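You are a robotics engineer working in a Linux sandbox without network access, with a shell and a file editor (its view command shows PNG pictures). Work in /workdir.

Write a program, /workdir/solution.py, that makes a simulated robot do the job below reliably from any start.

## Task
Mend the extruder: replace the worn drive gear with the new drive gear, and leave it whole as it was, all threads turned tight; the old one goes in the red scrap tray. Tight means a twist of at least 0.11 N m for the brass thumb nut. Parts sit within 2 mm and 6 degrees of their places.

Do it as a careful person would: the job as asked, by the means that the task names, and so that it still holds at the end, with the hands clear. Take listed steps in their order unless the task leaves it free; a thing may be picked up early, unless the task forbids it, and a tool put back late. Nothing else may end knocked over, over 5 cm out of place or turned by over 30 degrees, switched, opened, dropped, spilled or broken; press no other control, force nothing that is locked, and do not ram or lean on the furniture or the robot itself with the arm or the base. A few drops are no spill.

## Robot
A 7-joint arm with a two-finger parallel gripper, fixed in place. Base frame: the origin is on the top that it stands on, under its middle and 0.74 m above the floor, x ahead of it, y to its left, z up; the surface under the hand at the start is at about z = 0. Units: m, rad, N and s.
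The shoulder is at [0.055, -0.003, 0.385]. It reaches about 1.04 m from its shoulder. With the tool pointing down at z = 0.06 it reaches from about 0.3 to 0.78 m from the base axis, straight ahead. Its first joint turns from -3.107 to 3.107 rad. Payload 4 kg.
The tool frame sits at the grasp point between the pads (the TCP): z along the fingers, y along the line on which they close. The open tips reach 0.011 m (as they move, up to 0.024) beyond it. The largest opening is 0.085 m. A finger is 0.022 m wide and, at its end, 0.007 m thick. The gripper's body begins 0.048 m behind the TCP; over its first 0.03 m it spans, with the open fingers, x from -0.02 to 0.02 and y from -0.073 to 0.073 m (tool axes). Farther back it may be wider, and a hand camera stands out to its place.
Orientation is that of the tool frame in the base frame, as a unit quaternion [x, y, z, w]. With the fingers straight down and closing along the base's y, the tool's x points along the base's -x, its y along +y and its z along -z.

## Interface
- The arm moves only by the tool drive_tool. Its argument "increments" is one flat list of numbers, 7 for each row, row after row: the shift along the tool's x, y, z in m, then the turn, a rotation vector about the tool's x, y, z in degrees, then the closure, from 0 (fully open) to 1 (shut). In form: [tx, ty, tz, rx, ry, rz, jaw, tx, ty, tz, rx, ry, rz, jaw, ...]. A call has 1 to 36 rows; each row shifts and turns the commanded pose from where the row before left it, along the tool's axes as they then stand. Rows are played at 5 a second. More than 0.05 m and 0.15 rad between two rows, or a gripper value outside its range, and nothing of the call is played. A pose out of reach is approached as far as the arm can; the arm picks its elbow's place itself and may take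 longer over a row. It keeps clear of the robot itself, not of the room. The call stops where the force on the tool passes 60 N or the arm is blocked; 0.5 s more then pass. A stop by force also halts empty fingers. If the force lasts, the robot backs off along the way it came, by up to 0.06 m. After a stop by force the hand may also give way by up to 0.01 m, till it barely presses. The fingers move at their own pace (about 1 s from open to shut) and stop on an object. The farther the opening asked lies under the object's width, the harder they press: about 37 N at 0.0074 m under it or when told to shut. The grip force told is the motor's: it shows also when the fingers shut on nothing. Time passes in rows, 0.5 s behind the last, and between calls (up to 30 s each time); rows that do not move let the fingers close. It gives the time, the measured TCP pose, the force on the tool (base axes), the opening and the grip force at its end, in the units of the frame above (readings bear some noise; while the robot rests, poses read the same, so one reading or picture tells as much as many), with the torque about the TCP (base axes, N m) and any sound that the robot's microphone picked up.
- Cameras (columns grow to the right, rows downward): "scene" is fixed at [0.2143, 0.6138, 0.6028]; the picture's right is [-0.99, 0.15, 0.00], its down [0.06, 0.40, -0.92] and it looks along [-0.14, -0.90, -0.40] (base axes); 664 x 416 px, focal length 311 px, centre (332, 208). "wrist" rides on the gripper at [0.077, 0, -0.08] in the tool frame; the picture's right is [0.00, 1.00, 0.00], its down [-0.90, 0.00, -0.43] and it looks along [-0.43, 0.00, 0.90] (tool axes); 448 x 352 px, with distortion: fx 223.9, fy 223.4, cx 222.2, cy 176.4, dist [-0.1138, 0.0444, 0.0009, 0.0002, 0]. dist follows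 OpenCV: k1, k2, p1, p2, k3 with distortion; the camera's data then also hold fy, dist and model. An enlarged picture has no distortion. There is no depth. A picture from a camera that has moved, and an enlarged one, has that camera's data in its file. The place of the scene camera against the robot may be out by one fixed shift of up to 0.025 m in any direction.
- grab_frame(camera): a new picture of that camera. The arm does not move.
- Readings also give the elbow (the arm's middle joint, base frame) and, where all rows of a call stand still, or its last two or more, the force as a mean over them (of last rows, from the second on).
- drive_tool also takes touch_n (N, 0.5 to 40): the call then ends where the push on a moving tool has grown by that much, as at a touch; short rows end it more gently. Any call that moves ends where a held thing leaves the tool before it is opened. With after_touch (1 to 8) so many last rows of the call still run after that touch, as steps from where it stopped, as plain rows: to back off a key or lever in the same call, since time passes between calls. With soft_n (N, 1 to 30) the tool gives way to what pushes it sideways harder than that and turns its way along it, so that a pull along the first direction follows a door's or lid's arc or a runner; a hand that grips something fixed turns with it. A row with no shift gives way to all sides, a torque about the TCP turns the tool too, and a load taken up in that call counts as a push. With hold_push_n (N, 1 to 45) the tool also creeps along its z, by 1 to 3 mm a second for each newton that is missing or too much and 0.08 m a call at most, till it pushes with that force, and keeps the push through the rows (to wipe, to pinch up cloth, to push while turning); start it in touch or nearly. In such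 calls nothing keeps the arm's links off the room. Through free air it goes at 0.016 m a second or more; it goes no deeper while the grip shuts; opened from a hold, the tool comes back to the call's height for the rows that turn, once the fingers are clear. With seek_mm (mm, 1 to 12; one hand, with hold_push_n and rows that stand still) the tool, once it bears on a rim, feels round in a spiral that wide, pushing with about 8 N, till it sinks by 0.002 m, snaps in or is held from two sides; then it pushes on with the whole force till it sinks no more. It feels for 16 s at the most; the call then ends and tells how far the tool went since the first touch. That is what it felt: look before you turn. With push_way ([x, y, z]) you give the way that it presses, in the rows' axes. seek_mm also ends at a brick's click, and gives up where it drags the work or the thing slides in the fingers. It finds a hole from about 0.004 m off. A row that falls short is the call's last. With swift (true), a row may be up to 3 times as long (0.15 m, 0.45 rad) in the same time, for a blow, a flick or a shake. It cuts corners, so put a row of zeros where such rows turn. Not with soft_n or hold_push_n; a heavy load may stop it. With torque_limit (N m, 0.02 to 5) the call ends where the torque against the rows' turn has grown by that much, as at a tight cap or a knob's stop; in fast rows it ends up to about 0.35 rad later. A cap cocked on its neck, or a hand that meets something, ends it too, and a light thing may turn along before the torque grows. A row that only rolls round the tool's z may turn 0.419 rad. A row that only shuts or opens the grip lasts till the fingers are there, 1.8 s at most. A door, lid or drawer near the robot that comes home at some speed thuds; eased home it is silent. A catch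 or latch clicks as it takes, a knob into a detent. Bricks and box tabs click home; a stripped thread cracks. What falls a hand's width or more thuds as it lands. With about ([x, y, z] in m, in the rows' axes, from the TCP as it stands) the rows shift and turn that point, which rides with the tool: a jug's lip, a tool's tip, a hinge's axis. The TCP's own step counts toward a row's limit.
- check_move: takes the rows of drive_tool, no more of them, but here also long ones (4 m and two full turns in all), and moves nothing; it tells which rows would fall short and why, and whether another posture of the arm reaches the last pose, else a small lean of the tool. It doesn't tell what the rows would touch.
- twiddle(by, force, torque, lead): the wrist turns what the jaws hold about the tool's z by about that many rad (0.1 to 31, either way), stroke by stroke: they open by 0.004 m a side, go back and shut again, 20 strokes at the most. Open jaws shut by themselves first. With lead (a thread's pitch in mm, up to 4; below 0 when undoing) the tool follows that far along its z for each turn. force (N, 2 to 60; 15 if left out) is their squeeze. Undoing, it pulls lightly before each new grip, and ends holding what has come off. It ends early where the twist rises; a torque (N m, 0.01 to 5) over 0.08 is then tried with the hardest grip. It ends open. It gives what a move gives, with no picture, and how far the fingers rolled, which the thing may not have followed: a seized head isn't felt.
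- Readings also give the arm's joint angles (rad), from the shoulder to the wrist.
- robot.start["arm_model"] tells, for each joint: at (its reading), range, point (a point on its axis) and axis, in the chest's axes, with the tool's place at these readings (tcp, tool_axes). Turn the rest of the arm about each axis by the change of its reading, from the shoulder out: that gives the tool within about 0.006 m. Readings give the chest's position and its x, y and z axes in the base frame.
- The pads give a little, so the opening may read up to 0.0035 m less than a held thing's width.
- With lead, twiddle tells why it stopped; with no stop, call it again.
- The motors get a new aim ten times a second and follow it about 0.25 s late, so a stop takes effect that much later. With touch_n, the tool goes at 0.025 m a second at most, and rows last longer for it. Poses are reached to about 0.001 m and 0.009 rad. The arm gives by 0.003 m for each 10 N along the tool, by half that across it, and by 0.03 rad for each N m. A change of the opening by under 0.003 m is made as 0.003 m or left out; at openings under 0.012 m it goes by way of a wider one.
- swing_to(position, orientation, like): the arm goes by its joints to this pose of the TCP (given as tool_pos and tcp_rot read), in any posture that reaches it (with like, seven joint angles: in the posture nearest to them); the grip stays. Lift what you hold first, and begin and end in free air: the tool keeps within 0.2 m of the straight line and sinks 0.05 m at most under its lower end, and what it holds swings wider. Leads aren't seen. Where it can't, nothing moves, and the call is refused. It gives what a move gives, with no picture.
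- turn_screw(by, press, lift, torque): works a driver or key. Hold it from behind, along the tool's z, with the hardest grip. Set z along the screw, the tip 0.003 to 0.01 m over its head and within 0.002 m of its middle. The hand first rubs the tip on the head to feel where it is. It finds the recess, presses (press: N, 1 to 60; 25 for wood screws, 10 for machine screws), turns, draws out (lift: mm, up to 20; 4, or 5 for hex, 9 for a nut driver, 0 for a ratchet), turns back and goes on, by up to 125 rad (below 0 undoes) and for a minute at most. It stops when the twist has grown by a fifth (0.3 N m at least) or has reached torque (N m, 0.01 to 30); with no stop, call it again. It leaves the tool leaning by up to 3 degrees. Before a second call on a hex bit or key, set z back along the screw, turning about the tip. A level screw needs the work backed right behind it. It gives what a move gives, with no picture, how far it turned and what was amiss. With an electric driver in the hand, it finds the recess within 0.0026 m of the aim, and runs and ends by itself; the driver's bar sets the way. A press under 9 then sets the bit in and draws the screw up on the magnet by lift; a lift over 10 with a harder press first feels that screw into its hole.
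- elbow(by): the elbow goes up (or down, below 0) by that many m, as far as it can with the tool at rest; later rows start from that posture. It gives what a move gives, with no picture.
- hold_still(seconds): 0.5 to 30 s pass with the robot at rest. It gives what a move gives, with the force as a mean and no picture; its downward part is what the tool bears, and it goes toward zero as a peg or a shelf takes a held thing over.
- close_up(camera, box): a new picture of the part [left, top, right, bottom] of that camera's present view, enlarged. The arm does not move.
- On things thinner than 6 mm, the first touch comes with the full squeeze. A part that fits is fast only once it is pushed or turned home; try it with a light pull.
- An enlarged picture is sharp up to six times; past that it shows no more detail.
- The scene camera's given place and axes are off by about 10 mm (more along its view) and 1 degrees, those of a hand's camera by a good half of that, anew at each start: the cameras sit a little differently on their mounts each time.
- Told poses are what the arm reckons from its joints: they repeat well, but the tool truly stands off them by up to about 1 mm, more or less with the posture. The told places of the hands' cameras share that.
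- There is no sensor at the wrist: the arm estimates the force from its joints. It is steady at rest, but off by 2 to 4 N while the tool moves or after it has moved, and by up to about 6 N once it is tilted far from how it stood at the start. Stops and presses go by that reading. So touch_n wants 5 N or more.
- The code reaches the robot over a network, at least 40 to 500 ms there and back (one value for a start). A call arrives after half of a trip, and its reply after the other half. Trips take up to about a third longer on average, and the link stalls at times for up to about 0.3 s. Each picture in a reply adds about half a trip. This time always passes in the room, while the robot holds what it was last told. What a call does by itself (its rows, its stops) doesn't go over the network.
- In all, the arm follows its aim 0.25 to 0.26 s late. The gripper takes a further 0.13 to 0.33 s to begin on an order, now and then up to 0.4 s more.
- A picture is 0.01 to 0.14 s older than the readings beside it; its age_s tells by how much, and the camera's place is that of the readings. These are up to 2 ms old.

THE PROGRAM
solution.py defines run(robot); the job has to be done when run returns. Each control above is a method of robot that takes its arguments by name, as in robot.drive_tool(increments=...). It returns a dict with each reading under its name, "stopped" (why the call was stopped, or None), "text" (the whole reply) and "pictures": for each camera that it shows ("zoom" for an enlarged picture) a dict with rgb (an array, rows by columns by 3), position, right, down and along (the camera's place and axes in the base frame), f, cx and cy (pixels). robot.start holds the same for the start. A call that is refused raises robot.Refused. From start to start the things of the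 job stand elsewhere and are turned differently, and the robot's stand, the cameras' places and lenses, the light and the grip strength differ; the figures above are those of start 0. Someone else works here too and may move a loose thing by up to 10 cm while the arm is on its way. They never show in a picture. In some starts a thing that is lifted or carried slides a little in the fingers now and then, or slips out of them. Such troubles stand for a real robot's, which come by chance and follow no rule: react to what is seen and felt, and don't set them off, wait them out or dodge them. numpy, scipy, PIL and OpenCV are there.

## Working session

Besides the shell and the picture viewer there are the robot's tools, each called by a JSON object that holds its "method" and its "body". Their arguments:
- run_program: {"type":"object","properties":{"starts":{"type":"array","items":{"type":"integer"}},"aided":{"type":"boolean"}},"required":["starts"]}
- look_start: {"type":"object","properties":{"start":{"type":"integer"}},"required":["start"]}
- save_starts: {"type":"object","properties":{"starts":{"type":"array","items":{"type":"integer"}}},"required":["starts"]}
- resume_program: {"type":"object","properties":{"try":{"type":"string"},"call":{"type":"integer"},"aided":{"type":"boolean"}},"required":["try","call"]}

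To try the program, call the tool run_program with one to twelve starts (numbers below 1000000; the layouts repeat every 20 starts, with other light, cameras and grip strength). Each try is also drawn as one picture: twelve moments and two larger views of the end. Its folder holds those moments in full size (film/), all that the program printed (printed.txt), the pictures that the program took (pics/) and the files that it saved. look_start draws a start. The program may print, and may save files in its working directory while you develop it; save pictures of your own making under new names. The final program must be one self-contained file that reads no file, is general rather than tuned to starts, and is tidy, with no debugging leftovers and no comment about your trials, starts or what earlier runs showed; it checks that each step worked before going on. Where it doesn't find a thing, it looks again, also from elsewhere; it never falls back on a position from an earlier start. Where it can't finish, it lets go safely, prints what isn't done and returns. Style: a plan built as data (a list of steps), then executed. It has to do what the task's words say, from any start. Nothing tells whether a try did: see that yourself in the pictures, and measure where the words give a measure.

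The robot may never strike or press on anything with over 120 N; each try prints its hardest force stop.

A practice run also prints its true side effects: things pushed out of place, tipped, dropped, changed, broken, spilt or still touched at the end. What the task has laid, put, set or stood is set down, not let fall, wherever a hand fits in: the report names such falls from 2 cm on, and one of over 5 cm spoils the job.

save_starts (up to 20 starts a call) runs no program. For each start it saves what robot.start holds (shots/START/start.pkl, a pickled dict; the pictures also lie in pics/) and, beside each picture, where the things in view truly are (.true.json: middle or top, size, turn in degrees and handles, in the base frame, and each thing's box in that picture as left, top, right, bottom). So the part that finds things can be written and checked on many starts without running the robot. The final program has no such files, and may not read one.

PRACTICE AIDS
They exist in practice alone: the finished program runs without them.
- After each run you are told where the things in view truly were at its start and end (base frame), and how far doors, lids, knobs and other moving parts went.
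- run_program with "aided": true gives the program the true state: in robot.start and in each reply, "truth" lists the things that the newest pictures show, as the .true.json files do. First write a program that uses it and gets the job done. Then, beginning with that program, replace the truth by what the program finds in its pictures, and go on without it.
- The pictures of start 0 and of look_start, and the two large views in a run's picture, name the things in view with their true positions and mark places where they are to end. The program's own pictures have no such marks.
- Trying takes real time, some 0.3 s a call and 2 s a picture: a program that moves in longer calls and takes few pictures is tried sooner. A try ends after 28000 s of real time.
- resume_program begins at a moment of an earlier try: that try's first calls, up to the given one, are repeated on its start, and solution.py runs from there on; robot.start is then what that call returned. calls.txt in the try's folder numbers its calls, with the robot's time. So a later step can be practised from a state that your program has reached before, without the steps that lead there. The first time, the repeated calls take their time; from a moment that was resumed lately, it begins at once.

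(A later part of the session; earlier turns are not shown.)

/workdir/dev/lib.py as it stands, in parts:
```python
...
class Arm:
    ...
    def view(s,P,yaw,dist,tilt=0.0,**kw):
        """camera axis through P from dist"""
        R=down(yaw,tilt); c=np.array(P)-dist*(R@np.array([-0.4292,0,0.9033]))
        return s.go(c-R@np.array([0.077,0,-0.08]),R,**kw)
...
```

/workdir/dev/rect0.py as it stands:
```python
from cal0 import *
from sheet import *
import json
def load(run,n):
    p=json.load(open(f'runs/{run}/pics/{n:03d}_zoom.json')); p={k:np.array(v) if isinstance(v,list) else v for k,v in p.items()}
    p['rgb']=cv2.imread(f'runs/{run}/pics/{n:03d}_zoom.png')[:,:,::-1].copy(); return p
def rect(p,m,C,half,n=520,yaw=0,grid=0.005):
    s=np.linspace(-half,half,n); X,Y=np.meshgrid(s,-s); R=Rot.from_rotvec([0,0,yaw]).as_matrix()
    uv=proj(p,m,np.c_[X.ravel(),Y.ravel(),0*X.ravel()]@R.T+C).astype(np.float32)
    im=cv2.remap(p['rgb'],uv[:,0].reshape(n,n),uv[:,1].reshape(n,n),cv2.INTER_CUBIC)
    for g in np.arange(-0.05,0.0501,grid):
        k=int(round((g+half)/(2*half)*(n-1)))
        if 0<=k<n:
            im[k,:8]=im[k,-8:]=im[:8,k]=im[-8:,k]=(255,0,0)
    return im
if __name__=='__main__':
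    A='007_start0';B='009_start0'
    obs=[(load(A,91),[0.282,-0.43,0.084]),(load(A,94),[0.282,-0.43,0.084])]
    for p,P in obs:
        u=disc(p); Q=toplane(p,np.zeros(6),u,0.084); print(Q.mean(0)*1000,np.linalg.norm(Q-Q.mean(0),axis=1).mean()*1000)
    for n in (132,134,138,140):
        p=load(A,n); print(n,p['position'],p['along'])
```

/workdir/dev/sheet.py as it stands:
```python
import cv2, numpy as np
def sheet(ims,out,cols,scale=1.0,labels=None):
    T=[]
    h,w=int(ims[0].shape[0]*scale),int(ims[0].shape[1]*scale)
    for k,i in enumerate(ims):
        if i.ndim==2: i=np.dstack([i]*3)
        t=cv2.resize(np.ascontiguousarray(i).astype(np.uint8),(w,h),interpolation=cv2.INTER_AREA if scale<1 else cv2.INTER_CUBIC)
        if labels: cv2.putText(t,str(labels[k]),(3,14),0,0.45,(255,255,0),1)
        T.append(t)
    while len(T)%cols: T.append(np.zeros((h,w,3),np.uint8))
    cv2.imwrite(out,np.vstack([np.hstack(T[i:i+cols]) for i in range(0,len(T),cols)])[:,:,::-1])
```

```bash
cd /workdir && cat > dev/rect2.py <<'E'
from rect0 import *
A='007_start0';B='009_start0'
m=pickle.load(open('dev/m0.pkl','rb'))
def polar(p,C,rb):
    im=rect(p,m,C,0.013,n=1040,yaw=-np.pi/2,grid=1); g=cv2.GaussianBlur(im.astype(np.float32).sum(2),(0,0),2)
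    a=np.linspace(0,2*np.pi,90,endpoint=False)
    def sc(c,r): 
        f=lambda rr: ndi.map_coordinates(g,[c[1]+rr*np.sin(a),c[0]+rr*np.cos(a)],order=1)
        return (f(r+3)-f(r-3)).mean()
    from scipy.optimize import minimize
    best=max(((sc((x,y),rb*40),x,y) for x in range(440,600,4) for y in range(440,600,4)))
    r=minimize(lambda x:-sc(x[:2],x[2]),[best[1],best[2],rb*40],method='Nelder-Mead'); print('bore',r.x[2]/40)
    P=cv2.warpPolar(im,(400,1500),tuple(r.x[:2]),400,cv2.INTER_CUBIC).transpose(1,0,2).copy()
    P[::40,:20]=(255,0,0); return P[::-1]
I=[polar(load(A,45),[0.401,-0.461,0.009],2.25),polar(load(A,143),[0.348,-0.345,0.014],2.65)]
sheet(I,'pics/m.png',1,1)
E
cd /workdir && PYTHONPATH=$PYTHONPATH:dev python3 dev/rect2.py
```

```text
bore 2.2466067790798183
bore 2.6654897385625267
```

View /workdir/pics/m.png

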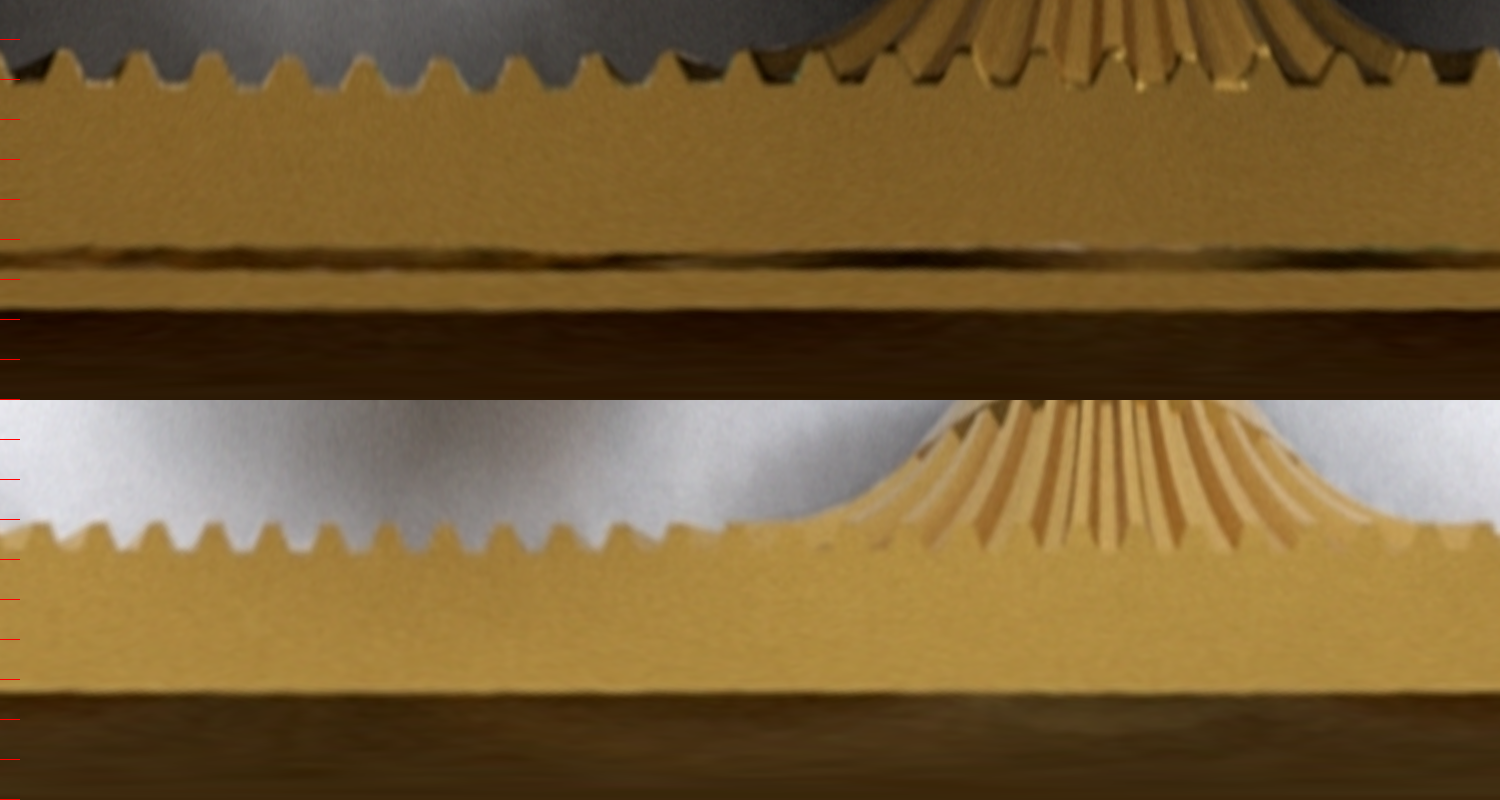

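```bash
mkdir -p /workdir/src && cd /workdir && df -h . | tail -1 && cat > src/a_head.py <<'E'
"""Mend the extruder: swap its worn drive gear for the new one and close it up again."""
from dataclasses import dataclass

import cv2
import numpy as np
from scipy.optimize import least_squares, minimize
from scipy.spatial.transform import Rotation

MM = 0.001
UP = np.array([0.0, 0.0, 1.0])


class Unfinished(Exception):
    """A step cannot be done."""


class Slipped(Exception):
    """The held part has left the fingers."""


def rotation(vector):
    return Rotation.from_rotvec(vector).as_matrix()


def about_z(yaw):
    return rotation(yaw * UP)


def wrap(angle, period=2 * np.pi):
    return (angle + period / 2) % period - period / 2


def at_height(point, z):
    return np.array([point[0], point[1], z])


def apart(a, b):
    return float(np.hypot(a[0] - b[0], a[1] - b[1]))


def heading(axes):
    return float(np.arctan2(axes[1, 0], axes[0, 0]))


# ---------------------------------------------------------------- the parts
# An outline lists edge samples of a part's top face: rows of point and tangent, in mm from
# the middle of that face.

def circle(radius, count, x=0.0, y=0.0, z=0.0):
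    angle = np.linspace(0, 2 * np.pi, count, endpoint=False)
    cos, sin, zero = np.cos(angle), np.sin(angle), np.zeros(count)
    return np.c_[x + radius * cos, y + radius * sin, z + zero, -sin, cos, zero]


def line(start, end, count):
    start, way = np.array([*start, 0.0]), np.array([end[0] - start[0], end[1] - start[1], 0.0])
    share = (np.arange(count)[:, None] + 0.5) / count
    return np.c_[start + share * way, np.tile(way / np.linalg.norm(way), (count, 1))]


def repeated(outline, count):
    turns = [about_z(2 * np.pi * k / count).T for k in range(count)]
    return np.vstack([np.c_[outline[:, :3] @ turn, outline[:, 3:] @ turn] for turn in turns])


def teeth(root, tip, count, crest, gap):
    """A toothed rim; crest and gap are the shares of a pitch that lie flat at tip and root."""
    shares = [-crest / 2, crest / 2, (1 - gap) / 2, (1 + gap) / 2, 1 - crest / 2]
    corners = [(radius * np.cos(2 * np.pi * share / count), radius * np.sin(2 * np.pi * share / count))
               for radius, share in zip([tip, tip, root, root, tip], shares)]
    return repeated(np.vstack([line(a, b, 1) for a, b in zip(corners, corners[1:])]), count)


def fan_outline():
    quarter = [line((20, -16), (20, 16), 10), circle(2.25, 10, 15.5, 15.5),
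               line((10, 1.1), (17, 1.1), 2), line((10, -1.1), (17, -1.1), 2)]
    return np.vstack([repeated(np.vstack(quarter), 4), circle(8.0, 60), circle(17.6, 28)])


def sink_outline():
    half = [circle(2.25, 12, 15.5, 15.5, -8.5)]
    for k in range(11):
        x = (k - 5) * 3.87
        first, last = (-12 if k < 2 else -20), (12 if k > 8 else 20)
        half += [line((x + 0.65, first), (x + 0.65, last), 10 if k in (0, 10) else 4),
                 line((x - 0.6, last), (x + 0.6, last), 3)]
    return repeated(np.vstack(half), 2)


@dataclass(frozen=True, eq=False)
class Shape:
    outline: np.ndarray
    period: float  # the turn after which the outline repeats
    grain: float  # the size of its finest detail
    width: float  # between the fingers
    height: float
    grip_z: float  # the TCP's height over the underside in a grip
    gap: float  # how much wider than the part the fingers open
    round: bool


NUT = Shape(np.vstack([circle(2.25, 40), circle(3.25, 16), circle(3.75, 16), teeth(8.0, 8.85, 20, 0.2, 0.42)]),
            2 * np.pi / 20, 0.25 * MM, 18 * MM, 9 * MM, 26 * MM, 7 * MM, True)
GEAR = Shape(np.vstack([circle(2.65, 60), teeth(6.15, 6.85, 26, 0.25, 0.3)]),
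             2 * np.pi / 26, 0.2 * MM, 13.4 * MM, 14 * MM, 30 * MM, 4.6 * MM, True)
FAN = Shape(fan_outline(), np.pi / 2, 0.5 * MM, 40 * MM, 10 * MM, 25 * MM, 12 * MM, False)
SINK = Shape(sink_outline(), np.pi, 0.4 * MM, 40 * MM, 11 * MM, 24.5 * MM, 12 * MM, False)


E
cat > src/b_view.py <<'E'
# ---------------------------------------------------------------- seeing

@dataclass
class Pose:
    """The middle of a part's top face, its axes, and how well its outline matched there."""
    position: np.ndarray
    axes: np.ndarray
    score: float = 0.0


class View:
    """A picture of the hand's camera; mount is that camera's true shift and turn off its told place."""

    def __init__(self, picture, mount):
        self.picture = picture
        self.rgb = np.asarray(picture["rgb"])
        self.fields = {}
        self.set_mount(mount)

    def set_mount(self, mount):
        left, _, right = np.linalg.svd(np.array([self.picture[key] for key in ("right", "down", "along")]).T)
        self.axes = left @ right @ rotation(mount[3:])
        self.eye = np.array(self.picture["position"]) + left @ right @ mount[:3]

    def pixels(self, points):
        local = (np.asarray(points) - self.eye) @ self.axes
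        depth = np.maximum(local[..., 2], 1e-3)
        x, y = local[..., 0] / depth, local[..., 1] / depth
        data = self.picture
        if data.get("dist") is not None:
            k1, k2, p1, p2, k3 = data["dist"]
            r2 = np.minimum(x * x + y * y, 2.5)
            scale = 1 + r2 * (k1 + r2 * (k2 + r2 * k3))
            x, y = (x * scale + 2 * p1 * x * y + p2 * (r2 + 2 * x * x),
                    y * scale + 2 * p2 * x * y + p1 * (r2 + 2 * y * y))
        return np.stack([data["cx"] + data["f"] * x, data["cy"] + data.get("fy", data["f"]) * y], -1)

    def scale(self, point):
        """Pixels to a metre at that point."""
        return self.picture["f"] / max((point - self.eye) @ self.axes[:, 2], 1e-3)

    def along_sight(self, point, z):
        """Where the line of sight through the point has the height z."""
        return self.eye + (point - self.eye) * (z - self.eye[2]) / (point[2] - self.eye[2])

    def sample(self, image, points):
        return cv2.remap(image, self.pixels(points).astype(np.float32), None, cv2.INTER_LINEAR)

    def edges(self, blur):
        """Edge direction (as a doubled angle) times edge strength relative to the surroundings."""
        blur = round(max(blur, 0.8), 1)
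        if blur not in self.fields:
            image = cv2.GaussianBlur(np.sqrt(self.rgb.astype(np.float32) + 8), (0, 0), blur)
            dx, dy = cv2.Sobel(image, cv2.CV_32F, 1, 0), cv2.Sobel(image, cv2.CV_32F, 0, 1)
            energy = (dx * dx + dy * dy).sum(2)
            around = cv2.GaussianBlur(energy, (0, 0), 2.5 * blur)
            norm = np.sqrt(energy * (around + 6 * np.percentile(around, 20) + 0.02)) + 1e-6
            self.fields[blur] = np.dstack([(dx * dx - dy * dy).sum(2) / norm, 2 * (dx * dy).sum(2) / norm])
        return self.fields[blur]

    def match(self, outline, pose, shifts, blur):
        """How well the outline lies on the picture's edges, for each shift of the pose."""
        points = pose.position + outline[:, :3] @ pose.axes.T * MM
        tangent = self.pixels(points + outline[:, 3:] @ pose.axes.T * 1e-4) - self.pixels(points)
        doubled = 2 * np.arctan2(tangent[:, 1], tangent[:, 0])
        wanted = -np.c_[np.cos(doubled), np.sin(doubled)].astype(np.float32).ravel() / len(outline)
        field = self.edges(blur * self.scale(pose.position))
        return np.concatenate([self.sample(field, batch[:, None] + points).reshape(len(batch), -1) @ wanted
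                               for batch in np.array_split(shifts, len(shifts) // 4000 + 1)])

    def search(self, shape, guess, reach, spread=np.pi):
        """The best level pose within reach of the guess, turned from it by spread at most."""
        steps = np.arange(-reach, reach + 1e-9, 1.4 * shape.grain)
        shifts = np.stack(np.meshgrid(steps, steps, 0.0), -1).reshape(-1, 3)
        spread = min(spread, shape.period / 2)
        turns = int(np.ceil(spread * shape.width / (2.4 * shape.grain)))
        found = []
        for turn in spread * np.arange(-turns, turns + 1, 2) / max(turns, 1):
            pose = Pose(guess.position, about_z(turn) @ guess.axes)
            scores = self.match(shape.outline, pose, shifts, shape.grain)
            found.append(Pose(pose.position + shifts[scores.argmax()], pose.axes, scores.max()))
        best = sorted(found, key=lambda pose: -pose.score)[:3]
        return max((self.refine(shape, pose) for pose in best), key=lambda pose: pose.score)

    def refine(self, shape, guess, lift=False, hinge=None):
        """The best pose next to the guess; its height may change with lift, its lean about a hinge."""
        sight = (guess.position - self.eye) / abs(guess.position[2] - self.eye[2])
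        radius = shape.width / 2
        moves = [[1, 0, 0, 0, 0, 0], [0, 1, 0, 0, 0, 0], [0, 0, 0, *guess.axes[:, 2] / radius]]
        if lift:
            moves.append([*sight * 0.06 / radius, 0, 0, 0])
        if hinge is not None:
            moves.append([0, 0, 0, *hinge / radius])
        moves = np.array(moves) * shape.grain

        def moved(amounts):
            change = amounts @ moves
            return Pose(guess.position + change[:3], rotation(change[3:]) @ guess.axes)

        amounts, still = np.zeros(len(moves)), np.zeros((1, 3))
        for blur in (shape.grain, 0.45 * shape.grain):
            result = minimize(lambda x: -self.match(shape.outline, moved(x), still, blur)[0], amounts,
                              method="Nelder-Mead",
                              options={"initial_simplex": np.vstack([amounts, amounts + 0.7 * np.eye(len(moves))]),
                                       "xatol": 0.02, "fatol": 1e-3})
            amounts = result.x
        pose = moved(amounts)
        pose.score = float(-result.fun)
        return pose


E
cat > dev/t1.py <<'E'
import sys,time,pickle,json
exec(open('src/a_head.py').read()+open('src/b_view.py').read())
from sheet import sheet
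from rect0 import load
np.set_printoptions(precision=2, suppress=True, linewidth=170)
def draw(v,shape,pose):
    im=v.rgb.copy(); o=shape.outline
    P=pose.position+o[:,:3]@pose.axes.T*MM; T=o[:,3:]@pose.axes.T*shape.grain*0.8
    for a,b in zip(v.pixels(P-T),v.pixels(P+T)): cv2.line(im,tuple((a*8).astype(int)),tuple((b*8).astype(int)),(0,255,0),1,cv2.LINE_AA,3)
    return im
if __name__=='__main__':
    A='007_start0';B='009_start0'; m=pickle.load(open('dev/m0.pkl','rb'))
    T=[(A,45,NUT,[0.401,-0.461,0.009]),(A,47,NUT,[0.401,-0.461,0.009]),(A,42,NUT,[0.401,-0.461,0.02]),(A,143,GEAR,[0.348,-0.345,0.014]),(B,183,GEAR,[0.348,-0.345,0.014]),(B,186,GEAR,[0.282,-0.43,0.119]),(B,188,GEAR,[0.282,-0.43,0.08]),(B,158,GEAR,[0.282,-0.43,0.062]),
    (A,107,FAN,[0.292,-0.541,0.01]),(A,91,FAN,[0.282,-0.43,0.084]),(A,96,FAN,[0.282,-0.43,0.084]),(A,128,SINK,[0.432,-0.37,0.011]),(A,112,SINK,[0.282,-0.43,0.075]),(A,117,SINK,[0.282,-0.43,0.075]),(A,120,SINK,[0.282,-0.43,0.117]),(A,47,GEAR,[0.401,-0.461,0.014])]
    I=[];L=[]
    for run,n,sh,P in T:
        v=View(load(run,n),m); t=time.time(); p=v.search(sh,Pose(np.array(P),np.eye(3)),0.008); t=time.time()-t
        q=v.refine(sh,p,lift=True)
        print(n,'%.2f'%p.score,(p.position-P)*1000,'%.1f'%np.degrees(heading(p.axes)),'| lift %.2f'%q.score,(q.position-P)*1000,'t %.1f'%t)
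        I.append(draw(v,sh,q)); L.append(f'{n} {q.score:.2f}')
    sheet(I,'pics/m.png',4,0.9,L)
E
PYTHONPATH=$PYTHONPATH:dev python3 dev/t1.py
```

```text
/dev/vda        252G  1.7G   80G   3% /
45 1.20 [0.05 0.75 0.  ] 2.5 | lift 1.29 [-1.33  0.64 -1.57] t 0.2
47 1.18 [0.49 0.07 0.  ] 2.3 | lift 1.18 [ 0.46  0.07 -0.07] t 0.2
42 0.57 [3.58 1.51 0.  ] 3.1 | lift 1.23 [-0.79  1.04 -5.33] t 0.2
143 1.21 [-0.26  0.73  0.  ] 10.9 | lift 1.22 [-0.13  0.74  0.27] t 0.2
183 1.12 [0.23 0.32 0.  ] -3.3 | lift 1.14 [-0.13  0.29 -0.44] t 0.2
186 0.98 [-0.4   0.04  0.  ] 3.3 | lift 0.99 [-0.42  0.35 -0.37] t 0.2
188 0.83 [ 0.05 -0.66  0.  ] 3.3 | lift 0.85 [ 0.01 -0.12 -0.65] t 0.2
158 0.82 [0.26 0.47 0.  ] -1.4 | lift 0.82 [ 0.26  0.53 -0.07] t 0.2
107 1.24 [0.09 0.44 0.  ] 0.8 | lift 1.44 [-0.01  1.5  -2.27] t 0.2
91 1.15 [-0.21  0.31  0.  ] 0.2 | lift 1.30 [-0.31  1.02 -1.61] t 0.2
96 0.90 [0.22 0.62 0.  ] 0.7 | lift 1.19 [ 0.04  2.38 -2.16] t 0.2
128 0.73 [-0.04 -0.86  0.  ] 0.5 | lift 1.03 [-1.26 -0.78 -2.88] t 0.5
112 0.66 [-0.59 -6.14  0.  ] -89.2 | lift 0.67 [-0.64 -5.99 -0.61] t 0.6
117 0.53 [ 0.09 -0.94  0.  ] 90.7 | lift 0.93 [-0.26  2.21 -3.16] t 0.6
120 0.55 [ 0.36 -0.56  0.  ] -88.4 | lift 0.98 [-0.38  2.62 -2.96] t 0.5
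47 0.41 [ 2.19 -0.28  0.  ] -7.1 | lift 0.41 [ 2.67 -0.22  1.39] t 0.2
```

View /workdir/pics/m.png

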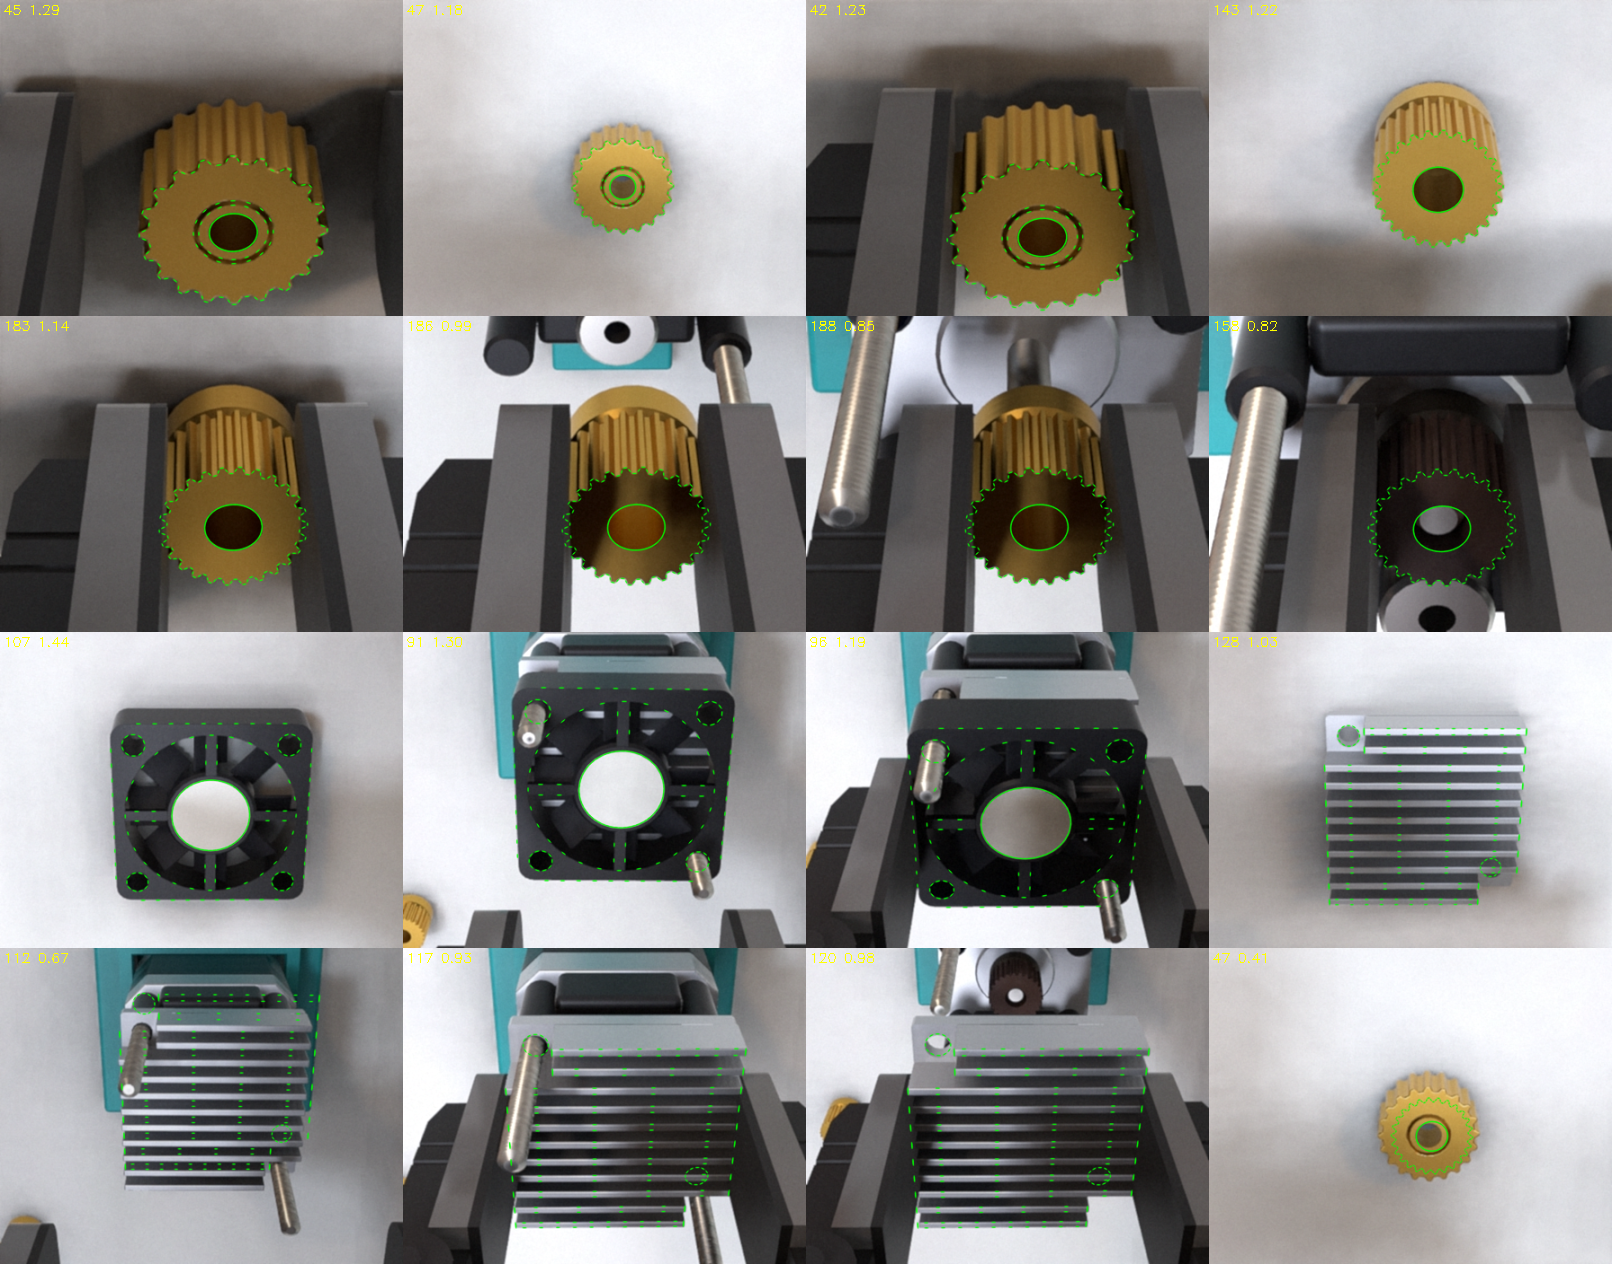

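```bash
cd /workdir && python3 - <<'E'
import re
s=open('src/b_view.py').read()
old=s[s.index("        found = []\n        for turn"):s.index("    def refine")]
new='''        found = []
        for turn in spread * np.arange(-turns, turns + 1, 2) / max(turns, 1):
            axes = about_z(turn) @ guess.axes
            scores = self.match(shape.outline, Pose(guess.position, axes), shifts, shape.grain)
            found += [Pose(guess.position + shifts[k], axes, scores[k])
                      for k in peaks(scores.reshape(len(steps), -1), 5)[:3]]
        best = sorted(found, key=lambda pose: -pose.score)[:5]
        return max((self.refine(shape, pose, lift=True) for pose in best), key=lambda pose: pose.score)

'''
s=s.replace(old,new)
s=s.replace('''class View:''','''def peaks(values, size):
    """Flat indices of the local maxima of a map, the highest first."""
    values = values.astype(np.float32)
    tops = np.flatnonzero(values >= cv2.dilate(values, np.ones((size, size), np.uint8)))
    return tops[np.argsort(-values.ravel()[tops])]


def table_grid(middle, half, step, z=0.0):
    steps = np.arange(-half, half + 1e-9, step)
    return np.stack(np.meshgrid(middle[0] + steps, middle[1] + steps, z), -1)[:, :, 0]


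class View:''')
open('src/b_view.py','w').write(s)
s=open('src/a_head.py').read()
s=s.replace('''@dataclass(frozen=True, eq=False)''','''def cover_outline():
    """The fan with both nuts on it."""
    fan = fan_outline()
    hidden = np.linalg.norm(np.abs(fan[:, :2]) - 15.5, axis=1) < 11
    nut = np.vstack([circle(radius, 20, 15.5, 15.5, 9) for radius in (2.25, 3.75)])
    return np.vstack([fan[~(hidden & (fan[:, 0] * fan[:, 1] > 0))], repeated(nut, 2)])


@dataclass(frozen=True, eq=False)''')
s=s.replace('''    height: float
    grip_z: float  # the TCP's height over the underside in a grip
    gap: float  # how much wider than the part the fingers open
    round: bool
''','''    height: float = 0.0
    grip_z: float = 0.0  # the TCP's height over the underside in a grip
    gap: float = 0.0  # how much wider than the part the fingers open
    round: bool = False
''')
s=s.rstrip()+'''
COVER = Shape(cover_outline(), np.pi, 0.5 * MM, 40 * MM)
HUB = Shape(circle(8.0, 48), 0.0, 0.7 * MM, 16 * MM)


'''
open('src/a_head.py','w').write(s)
E
cat > dev/t2.py <<'E'
exec(open('dev/t1.py').read().split("if __name__")[0])
import glob
def teal_spots(view):
    red, green, blue = cv2.GaussianBlur(view.rgb, (0, 0), 1).astype(np.float32).transpose(2, 0, 1)
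    teal = (np.minimum(green, blue) - red - 0.5 * np.abs(green - blue)) > 0.22 * (green + 15)
    grid = table_grid(view.eye, 0.6, 0.004, 0.004)
    seen = view.sample(teal.astype(np.float32), grid)
    blobs = cv2.GaussianBlur(seen, (0, 0), 6) - cv2.GaussianBlur(seen, (0, 0), 16)
    return [(grid.reshape(-1, 3)[k],blobs.ravel()[k]) for k in peaks(blobs, 15) if blobs.ravel()[k] > 0.06], teal
I=[];L=[]
for s in range(20):
    d=pickle.load(open(f'shots/{s}/start.pkl','rb')); v=View(d['pictures']['wrist'],np.zeros(6))
    T=[t for f in glob.glob(f'shots/{s}/pics/*.true.json') for t in json.load(open(f))['things'] if t['name']=='extruder fan']
    C,teal=teal_spots(v)
    if T:
        O=np.array(T[0]['centre']); e=[apart(c,O) for c,_ in C]; k=int(np.argmin(e)) if e else -1
        print(s,len(C),k,'%.3f %.2f'%(e[k],C[k][1]) if e else '')
for s in (1,2,3,5,10,15,17,19):
    d=pickle.load(open(f'runs/008_start{s}/data.pkl','rb')); D=d['D']; O=d['O']
    v=View(D[0]['pic'],np.zeros(6)); C,teal=teal_spots(v); e=[apart(c,O) for c,_ in C]; k=int(np.argmin(e))
    z=View(D[1]['pic'],np.zeros(6)); t=time.time()
    h=z.search(HUB,Pose(at_height(C[k][0],0.084),np.eye(3)),0.03); 
    p=z.search(COVER,Pose(z.along_sight(h.position,0.084),np.eye(3)),0.002)
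    print(s,len(C),k,'%.3f %.2f'%(e[k],C[k][1]),'hub %.2f'%h.score,(h.position-O)*1000,'cover %.2f'%p.score,(p.position-O)*1000,'%.2f'%np.degrees(wrap(heading(p.axes)-d['Y'],np.pi)),'t %.1f'%(time.time()-t))
    I.append(draw(z,COVER,p))
    V=[View(x['pic'],np.zeros(6)) for x in D if x['tag']=='disc']; mount=np.zeros(6); pose=Pose(z.along_sight(p.position,0.084),p.axes)
    seen=[]
    for w in V:
        w.set_mount(mount)
        q=w.search(COVER,pose,0.015,0.05); seen.append((w,w.axes.T@(q.position-w.eye),w.axes.T@q.axes[:,0],q.score))
        def res(x):
            o=[x[:3]/0.01*0.15e-3,x[3:6]/0.012*0.15e-3]
            for w,a,b,_ in seen:
                w.set_mount(x[:6]); P=w.eye+w.axes@a; X=w.axes@b
                o.append(np.r_[(w.along_sight(P,0.084)-[x[6],x[7],0])[:2],0.15*(P[2]-0.084),0.03*wrap(np.arctan2(X[1],X[0])-x[8])])
            return np.concatenate(o)*1000
        r=least_squares(res,np.r_[mount,pose.position[:2],heading(pose.axes)],x_scale=0.001); mount=r.x[:6]; pose=Pose(at_height(r.x[6:8],0.084),about_z(r.x[8]))
    R=r.fun[6:].reshape(-1,4)
    print('   mount',mount[:3]*1000,np.degrees(mount[3:]),'ctr',(pose.position-O)[:2]*1000,'yaw %.2f'%np.degrees(wrap(r.x[8]-d['Y'],np.pi)),'rms',np.sqrt((R**2).mean(0)),'dz',R[:,2]/0.15,np.array([x[3] for x in seen]))
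sheet(I,'pics/m.png',4,0.9)
E
PYTHONPATH=$PYTHONPATH:dev python3 dev/t2.py; PYTHONPATH=$PYTHONPATH:dev python3 dev/cal0.py | grep mount
```

```text
0 4 2 0.027 0.18
1 4 0 0.022 0.24
2 3 0 0.023 0.27
3 4 0 0.018 0.40
4 1 0 0.474 0.11
5 3 0 0.032 0.17
6 3 1 0.016 0.26
7 4 0 0.028 0.37
8 0 -1 
9 3 1 0.021 0.33
10 4 3 0.033 0.15
11 2 1 0.043 0.07
12 1 0 0.027 0.11
13 4 1 0.024 0.29
14 3 0 0.031 0.19
15 1 0 0.027 0.26
16 2 0 0.035 0.11
17 2 0 0.024 0.24
18 4 0 0.019 0.39
19 1 0 0.021 0.35
1 5 1 0.033 0.17 hub 1.40 [ 0.73  2.92 90.14] cover 1.14 [ 0.55  2.83 87.78] -0.68 t 0.3
   mount [1.62 3.22 3.98] [ 0.39  0.33 -0.62] ctr [-0.39 -0.12] yaw -0.20 rms [0.07 0.07 0.09 0.05] dz [ 1.18  1.    0.04  0.   -0.27 -0.44 -0.24] [1.27 1.3  1.3  1.35 1.24 1.27 1.24]
2 4 1 0.039 0.18 hub 1.35 [ 9.46  3.38 88.45] cover 1.08 [ 9.2   3.57 83.66] 0.19 t 0.3
   mount [ 4.85  4.22 -2.92] [-0.49  0.41 -0.14] ctr [ 1.46 -1.21] yaw 0.27 rms [0.14 0.15 0.09 0.05] dz [1.01 0.66 0.16 0.41 0.08 0.37 0.82] [1.21 1.23 1.22 1.27 1.03 1.15 1.19]
3 6 4 0.023 0.21 hub 1.44 [-5.83  5.31 85.03] cover 1.08 [-5.86  5.22 84.54] 0.27 t 0.3
   mount [ 5.1  -2.75 -1.92] [-0.02  0.21  0.27] ctr [0.18 0.86] yaw -0.03 rms [0.1  0.08 0.07 0.05] dz [ 0.82  0.73  0.19  0.33 -0.13  0.38  0.39] [1.31 1.29 1.31 1.36 1.28 1.25 1.3 ]
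5 5 1 0.027 0.19 hub 1.48 [-4.82  3.14 84.97] cover 1.11 [-4.9   3.23 83.72] 0.70 t 0.3
   mount [-4.21 -2.84 -3.46] [0.29 0.2  0.39] ctr [-0.38 -0.63] yaw 0.20 rms [0.08 0.16 0.07 0.03] dz [0.88 0.69 0.03 0.24 0.09 0.24 0.44] [1.29 1.29 1.29 1.34 1.25 1.25 1.23]
10 6 2 0.030 0.18 hub 1.37 [ 0.77  2.57 94.55] cover 0.99 [-0.07  1.86 84.09] -0.04 t 0.3
   mount [ 2.17  1.11 -0.71] [-0.15 -0.15 -0.25] ctr [-0.95  0.08] yaw -0.09 rms [0.05 0.06 0.05 0.09] dz [ 0.41  0.46 -0.01  0.22 -0.31  0.06  0.42] [1.23 1.23 1.21 1.25 1.15 1.15 1.1 ]
15 5 2 0.018 0.19 hub 1.40 [ 4.66  9.5  86.43] cover 1.03 [ 4.33 10.53 77.65] 0.19 t 0.3
   mount [  5.06   0.79 -10.26] [0.69 0.36 0.26] ctr [0.71 0.12] yaw -0.05 rms [0.12 0.09 0.13 0.06] dz [ 1.33  1.65  0.54  0.27 -0.13  0.07  0.71] [1.24 1.24 1.22 1.27 1.17 1.16 1.15]
17 6 2 0.033 0.23 hub 1.43 [ 2.66 -1.72 91.43] cover 1.10 [ 2.56 -1.54 89.87] 0.33 t 0.4
   mount [ 0.19 -1.04  6.35] [-0.21  0.14  0.22] ctr [-0.06  0.26] yaw -0.09 rms [0.03 0.05 0.05 0.06] dz [ 0.23  0.49 -0.46 -0.05 -0.18  0.17  0.28] [1.32 1.33 1.3  1.32 1.27 1.28 1.26]
19 5 2 0.037 0.19 hub 1.42 [-1.43 -6.28 86.72] cover 1.05 [-1.76 -5.68 79.68] 0.71 t 0.4
   mount [-0.72  3.48 -2.77] [-0.28 -0.63  0.29] ctr [-0.16 -0.69] yaw -0.05 rms [0.07 0.09 0.05 0.05] dz [ 0.57  0.11 -0.2  -0.04 -0.34 -0.3   0.41] [1.27 1.3  1.27 1.34 1.25 1.24 1.21]
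1 mount mm [1.58  3.203 3.854] deg [ 0.391  0.342 -0.612] ctr-true [-0.364 -0.115]
2 mount mm [ 4.802  4.068 -3.39 ] deg [-0.533  0.427 -0.139] ctr-true [ 1.492 -1.241]
3 mount mm [ 5.087 -2.848 -2.273] deg [-0.057  0.218  0.299] ctr-true [0.188 0.819]
5 mount mm [-4.242 -2.897 -3.753] deg [0.269 0.21  0.421] ctr-true [-0.422 -0.626]
10 mount mm [ 2.211  1.03  -0.784] deg [-0.171 -0.168 -0.196] ctr-true [-0.957  0.059]
15 mount mm [  5.008   0.658 -10.862] deg [0.649 0.378 0.28 ] ctr-true [0.678 0.117]
17 mount mm [ 0.234 -1.026  6.421] deg [-0.199  0.125  0.266] ctr-true [-0.069  0.246]
19 mount mm [-0.689  3.479 -2.744] deg [-0.275 -0.643  0.346] ctr-true [-0.174 -0.699]
```

```bash
cd /workdir && python3 - <<'E'
s=open('src/b_view.py').read()
s=s.replace('''    def edges(self, blur):''','''    def balanced(self):
        """The picture in units of the bench's colour, taken to be that of its bright pixels."""
        image = cv2.GaussianBlur(self.rgb.astype(np.float32), (0, 0), 0.7)
        light = image.min(2)
        return image / (np.median(image[light >= np.percentile(light, 70)], axis=0) + 1)

    def edges(self, blur):''')
open('src/b_view.py','w').write(s)
E
cat > src/c_bench.py <<'E'
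class Bench:
    """The bench top around a point, as one wide picture shows it."""
    STEP = 2 * MM

    def __init__(self, view, middle, half=0.3):
        self.view, self.middle, self.half = view, middle, half
        self.grid = table_grid(middle, half, self.STEP)
        self.points = self.grid.reshape(-1, 3)
        self.colours = view.balanced()
        light = self.colours.mean(2)
        detail = np.abs(self.colours - cv2.GaussianBlur(self.colours, (0, 0), 2.5)).max(2) / (light + 0.1)
        bare = (light > 0.5) & (np.ptp(self.colours, axis=2) < 0.3 * light) & (detail < 0.055)
        self.bare = view.sample(bare.astype(np.float32), self.grid) > 0.5

    def room(self, points, without=None, radius=0.0):
        """The distance from each point to the nearest thing, leaving out one thing of that radius."""
        bare = cv2.medianBlur(self.bare.astype(np.uint8), 3)
        if without is not None:
            for z in (0.0, without[2] / 2, without[2]):
                smear = self.view.along_sight(at_height(without, z), 0.0)
                bare[np.linalg.norm(self.grid - smear, axis=2) < radius] = 1
        room = cv2.distanceTransform(np.pad(bare, 1), cv2.DIST_L2, 5)[1:-1, 1:-1] * self.STEP
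        cells = np.rint((np.asarray(points)[..., :2] - self.grid[0, 0, :2]) / self.STEP).astype(int)
        cells = np.clip(cells, 0, len(room) - 1)
        return room[cells[..., 1], cells[..., 0]]

    def blobs(self, values, size, least):
        """Places where the values stand out over about that size, and by how much; the plainest first."""
        blur = 0.33 * size / self.STEP
        values = values.astype(np.float32)
        standing = cv2.GaussianBlur(values, (0, 0), blur) - cv2.GaussianBlur(values, (0, 0), 2.5 * blur)
        return [(self.points[k], float(standing.flat[k])) for k in peaks(standing, 2 * int(1.5 * blur) + 1)
                if standing.flat[k] > least]

    def things(self, shape):
        """Places where something of the shape's size lies, at the height of its top."""
        solid = cv2.morphologyEx((~self.bare).astype(np.uint8), cv2.MORPH_CLOSE, np.ones((3, 3), np.uint8))
        return [(at_height(self.view.along_sight(point, shape.height / 2), shape.height), plain)
                for point, plain in self.blobs(solid, 1.2 * shape.width + 6 * MM, 0.15)]

    def teal_things(self):
        red, green, blue = self.colours.transpose(2, 0, 1)
        teal = np.minimum(green, blue) - red - 0.4 * np.abs(green - blue) > 0.2 * (green + 0.08)
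        return [point for point, _ in self.blobs(self.view.sample(teal.astype(np.float32), self.grid), 0.075, 0.06)]

    def tray(self):
        """The rim of the red tray, with its long side as x, or None."""
        red, green, blue = self.colours.transpose(2, 0, 1)
        is_red = (red > 0.22) & (red > 1.5 * np.maximum(green, blue)) & (green - blue < 0.2 * (red - blue))
        grid = table_grid(self.middle, self.half, self.STEP, TRAY_SIZE[2])
        mask = (self.view.sample(is_red.astype(np.float32), grid) > 0.5).astype(np.uint8)
        mask = cv2.morphologyEx(mask, cv2.MORPH_CLOSE, np.ones((3, 3), np.uint8))
        for contour in cv2.findContours(mask, cv2.RETR_EXTERNAL, cv2.CHAIN_APPROX_SIMPLE)[0]:
            middle, sides, angle = cv2.minAreaRect(contour)
            excess = np.sort(sides)[::-1] * self.STEP - TRAY_SIZE[:2]
            if np.all((excess > -0.012) & (excess < 0.025)):
                yaw = np.radians(angle + (90 if sides[0] < sides[1] else 0))
                return Pose(grid[0, 0] + np.array([*middle, 0]) * self.STEP, about_z(yaw))
        return None


E
sed -i 's/^UP = np.array(\[0.0, 0.0, 1.0\])/UP = np.array([0.0, 0.0, 1.0])\nTRAY_SIZE = np.array([0.09, 0.07, 0.02])/' src/a_head.py
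cat > dev/t3.py <<'E'
exec(open('dev/t1.py').read().split("if __name__")[0]); exec(open('src/c_bench.py').read())
import glob
I=[];L=[]
def test(s,pic,m,O,show):
    T={t['name']:np.array(t['centre']) for f in glob.glob(f'shots/{s}/pics/*.true.json') for t in json.load(open(f))['things'] if 'centre' in t}
    O=T['extruder fan'] if O is None else O
    v=View(pic,m); t=time.time(); C=Bench(v,v.eye,0.6).teal_things(); t=time.time()-t; e=[apart(c,O) for c in C]
    b=Bench(v,O); G=b.things(GEAR); g=[apart(c,T.get('new drive gear',O)) for c,_ in G]; tr=b.tray()
    print(s,'teal',len(C),(int(np.argmin(e)),round(min(e),3)) if e else '','t%.1f'%t,'| gear',len(G),(int(np.argmin(g)),round(min(g),3),round(G[np.argmin(g)][1],2)) if g else '','| tray',None if tr is None else (tr.position-T['red scrap tray'])[:2]*1000)
    if show:
        im=v.sample(v.rgb,b.grid).copy(); r=b.room(b.grid); im[~b.bare]=im[~b.bare]*[1,0.5,1]; im[r>0.045]=im[r>0.045]*[0.6,1,0.6]; I.append(im[::-1]); L.append(str(s))
for s in range(20):
    try: test(s,pickle.load(open(f'shots/{s}/start.pkl','rb'))['pictures']['wrist'],np.zeros(6),None,s in (0,4,15,17))
    except KeyError as e: print(s,e)
M=pickle.load(open('dev/cal0.pkl','rb'))
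for s in (1,2,3,5,10,15,17,19):
    d=pickle.load(open(f'runs/008_start{s}/data.pkl','rb'))
    for k in (0,2): test(s,d['D'][k]['pic'],M[s][:6],d['O'],True)
sheet(I,'pics/m.png',5,1.0,L)
E
PYTHONPATH=$PYTHONPATH:dev python3 dev/t3.py
```

```text
0 teal 4 (0, 0.028) t0.3 | gear 51 (0, 0.002, 0.48) | tray [-2.  0.]
1 teal 5 (0, 0.019) t0.2 | gear 42 (41, 0.112, 0.15) | tray None
2 'red scrap tray'
3 teal 5 (0, 0.016) t0.3 | gear 65 (0, 0.006, 0.58) | tray [-8. -3.]
4 teal 5 (3, 0.029) t0.2 | gear 69 (4, 0.009, 0.42) | tray [  1. -10.]
5 teal 3 (0, 0.029) t0.2 | gear 47 (2, 0.002, 0.5) | tray [4. 5.]
6 teal 3 (2, 0.018) t0.3 | gear 66 (0, 0.002, 0.47) | tray [ 0. -4.]
7 'red scrap tray'
8 teal 0  t0.3 | gear 15 (0, 0.007, 0.56) | tray None
9 teal 3 (2, 0.02) t0.3 | gear 70 (0, 0.007, 0.58) | tray [2. 6.]
10 teal 9 (6, 0.035) t0.2 | gear 82 (2, 0.006, 0.46) | tray [-6. -5.]
11 teal 3 (2, 0.043) t0.2 | gear 40 (26, 0.042, 0.27) | tray None
12 teal 1 (0, 0.027) t0.3 | gear 53 (4, 0.003, 0.39) | tray [-2.41 10.47]
13 'red scrap tray'
14 'red scrap tray'
15 teal 1 (0, 0.025) t0.3 | gear 36 (14, 0.008, 0.36) | tray [6. 1.]
16 teal 3 (1, 0.033) t0.3 | gear 37 (21, 0.041, 0.28) | tray None
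17 teal 2 (0, 0.023) t0.2 | gear 80 (0, 0.007, 0.54) | tray [-5. -3.]
18 'red scrap tray'
19 teal 1 (0, 0.02) t0.3 | gear 49 (0, 0.015, 0.5) | tray [-20.   7.]Traceback (most recent call last):
  File "/workdir/dev/t3.py", line 18, in <module>
    for k in (0,2): test(s,d['D'][k]['pic'],M[s][:6],d['O'],True)
                    ~~~~^^^^^^^^^^^^^^^^^^^^^^^^^^^^^^^^^^^^^^^^^
  File "/workdir/dev/t3.py", line 9, in test
    print(s,'teal',len(C),(int(np.argmin(e)),round(min(e),3)) if e else '','t%.1f'%t,'| gear',len(G),(int(np.argmin(g)),round(min(g),3),round(G[np.argmin(g)][1],2)) if g else '','| tray',None if tr is None else (tr.position-T['red scrap tray'])[:2]*1000)
                                                                                                                                                                                                                                ~^^^^^^^^^^^^^^^^^^
KeyError: 'red scrap tray'
```

View /workdir/pics/m.png

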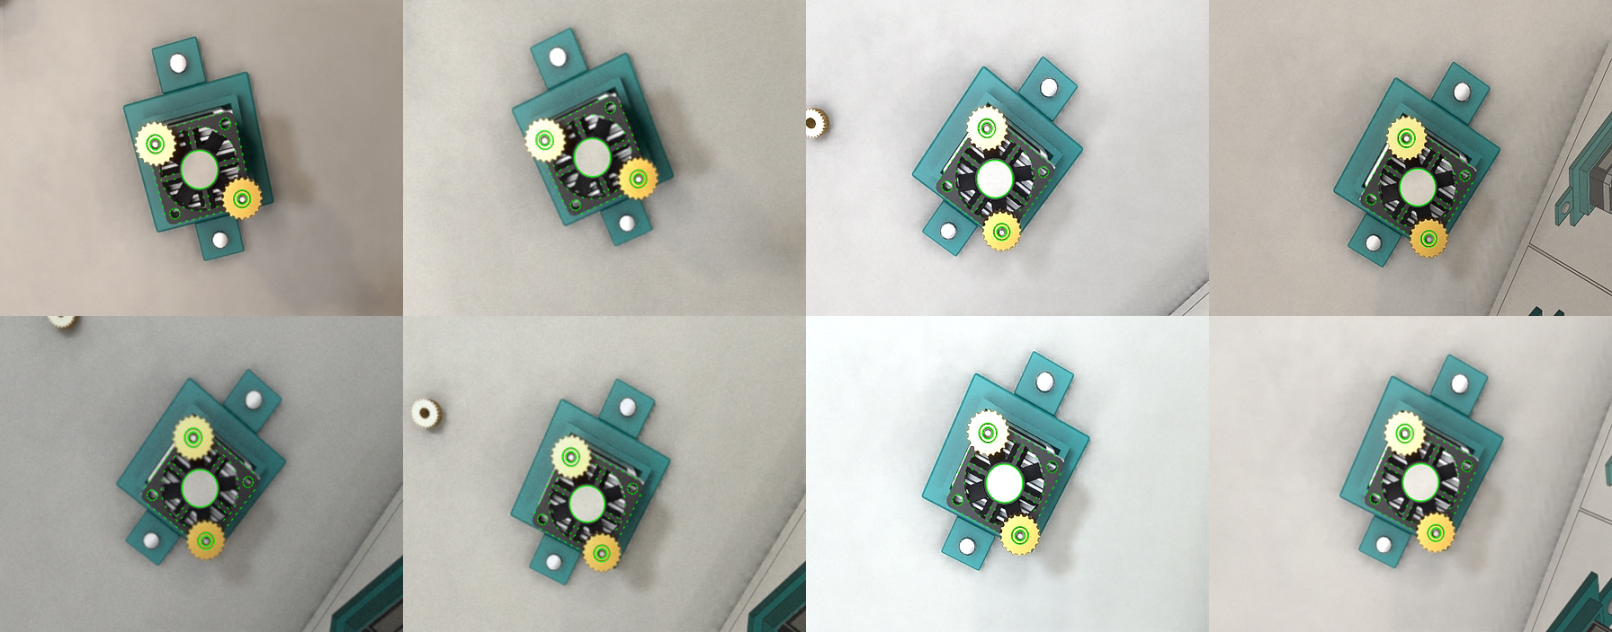

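```bash
cd /workdir && python3 - <<'E'
s=open('src/c_bench.py').read()
s=s.replace('''    def blobs(self, values, size, least):
        """Places where the values stand out over about that size, and by how much; the plainest first."""''','''    def blobs(self, values, size, least, alone=1.0):
        """Places where the values stand out over about that size, and by how much; the plainest first."""''')
s=s.replace("- cv2.GaussianBlur(values, (0, 0), 2.5 * blur)","- alone * cv2.GaussianBlur(values, (0, 0), 2.5 * blur)")
s=s.replace("6 * MM, 0.15)]","6 * MM, 0.05, alone=1.7)]")
open('src/c_bench.py','w').write(s)
s=open('dev/t3.py').read()
s=s.replace("    O=T['extruder fan'] if O is None else O","    O=T['extruder fan'] if O is None else O\n    Y=np.radians([t['yaw'] for f in glob.glob(f'shots/{s}/pics/*.true.json') for t in json.load(open(f))['things'] if t['name']=='extruder fan'][0]); T['red scrap tray']=O+about_z(Y)@[-0.14,-0.11,0]")
s=s.replace("    print(s,'teal'","    if show or s in (2,7,12,15): print(s,'teal'")
open('dev/t3.py','w').write(s)
E
PYTHONPATH=$PYTHONPATH:dev python3 dev/t3.py
```

```text
0 teal 4 (0, 0.028) t0.2 | gear 12 (0, 0.002, 0.37) | tray [-2.  0.]
2 teal 4 (0, 0.023) t0.2 | gear 5 (4, 0.098, 0.06) | tray [-10. -19.]
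4 teal 5 (3, 0.029) t0.2 | gear 12 (0, 0.009, 0.34) | tray [  1. -10.]
7 teal 5 (0, 0.024) t0.2 | gear 19 (0, 0.012, 0.38) | tray [-20.  -9.]
12 teal 1 (0, 0.027) t0.3 | gear 6 (0, 0.003, 0.32) | tray [-2.41 10.47]
15 teal 1 (0, 0.025) t0.2 | gear 15 (1, 0.008, 0.29) | tray [6. 1.]
17 teal 2 (0, 0.023) t0.2 | gear 12 (0, 0.007, 0.39) | tray [-5. -3.]
1 teal 8 (3, 0.029) t0.2 | gear 7 (0, 0.005, 0.36) | tray [ 0.41 -3.02]
1 teal 6 (0, 0.022) t0.2 | gear 9 (0, 0.0, 0.37) | tray [-1.71 -0.28]
2 teal 7 (3, 0.03) t0.2 | gear 9 (0, 0.002, 0.3) | tray [-1. -1.]
2 teal 6 (0, 0.023) t0.2 | gear 9 (0, 0.002, 0.32) | tray [1. 1.]
3 teal 8 (5, 0.03) t0.2 | gear 7 (0, 0.002, 0.33) | tray None
3 teal 6 (2, 0.022) t0.2 | gear 6 (0, 0.002, 0.4) | tray [-1.  2.]
5 teal 7 (1, 0.03) t0.2 | gear 8 (0, 0.001, 0.38) | tray None
5 teal 6 (0, 0.022) t0.2 | gear 10 (0, 0.001, 0.4) | tray [1. 1.]
10 teal 7 (5, 0.028) t0.2 | gear 3 (0, 0.002, 0.37) | tray None
10 teal 6 (1, 0.02) t0.2 | gear 6 (0, 0.002, 0.36) | tray [-3.  1.]
15 teal 6 (1, 0.029) t0.2 | gear 7 (0, 0.003, 0.3) | tray None
15 teal 5 (1, 0.022) t0.2 | gear 8 (0, 0.004, 0.37) | tray [2. 1.]
17 teal 7 (4, 0.029) t0.2 | gear 7 (0, 0.002, 0.34) | tray None
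17 teal 4 (0, 0.021) t0.3 | gear 7 (0, 0.001, 0.33) | tray [1. 1.]
19 teal 7 (2, 0.031) t0.2 | gear 4 (0, 0.001, 0.33) | tray None
19 teal 5 (1, 0.021) t0.2 | gear 8 (0, 0.002, 0.34) | tray [0. 1.]
```

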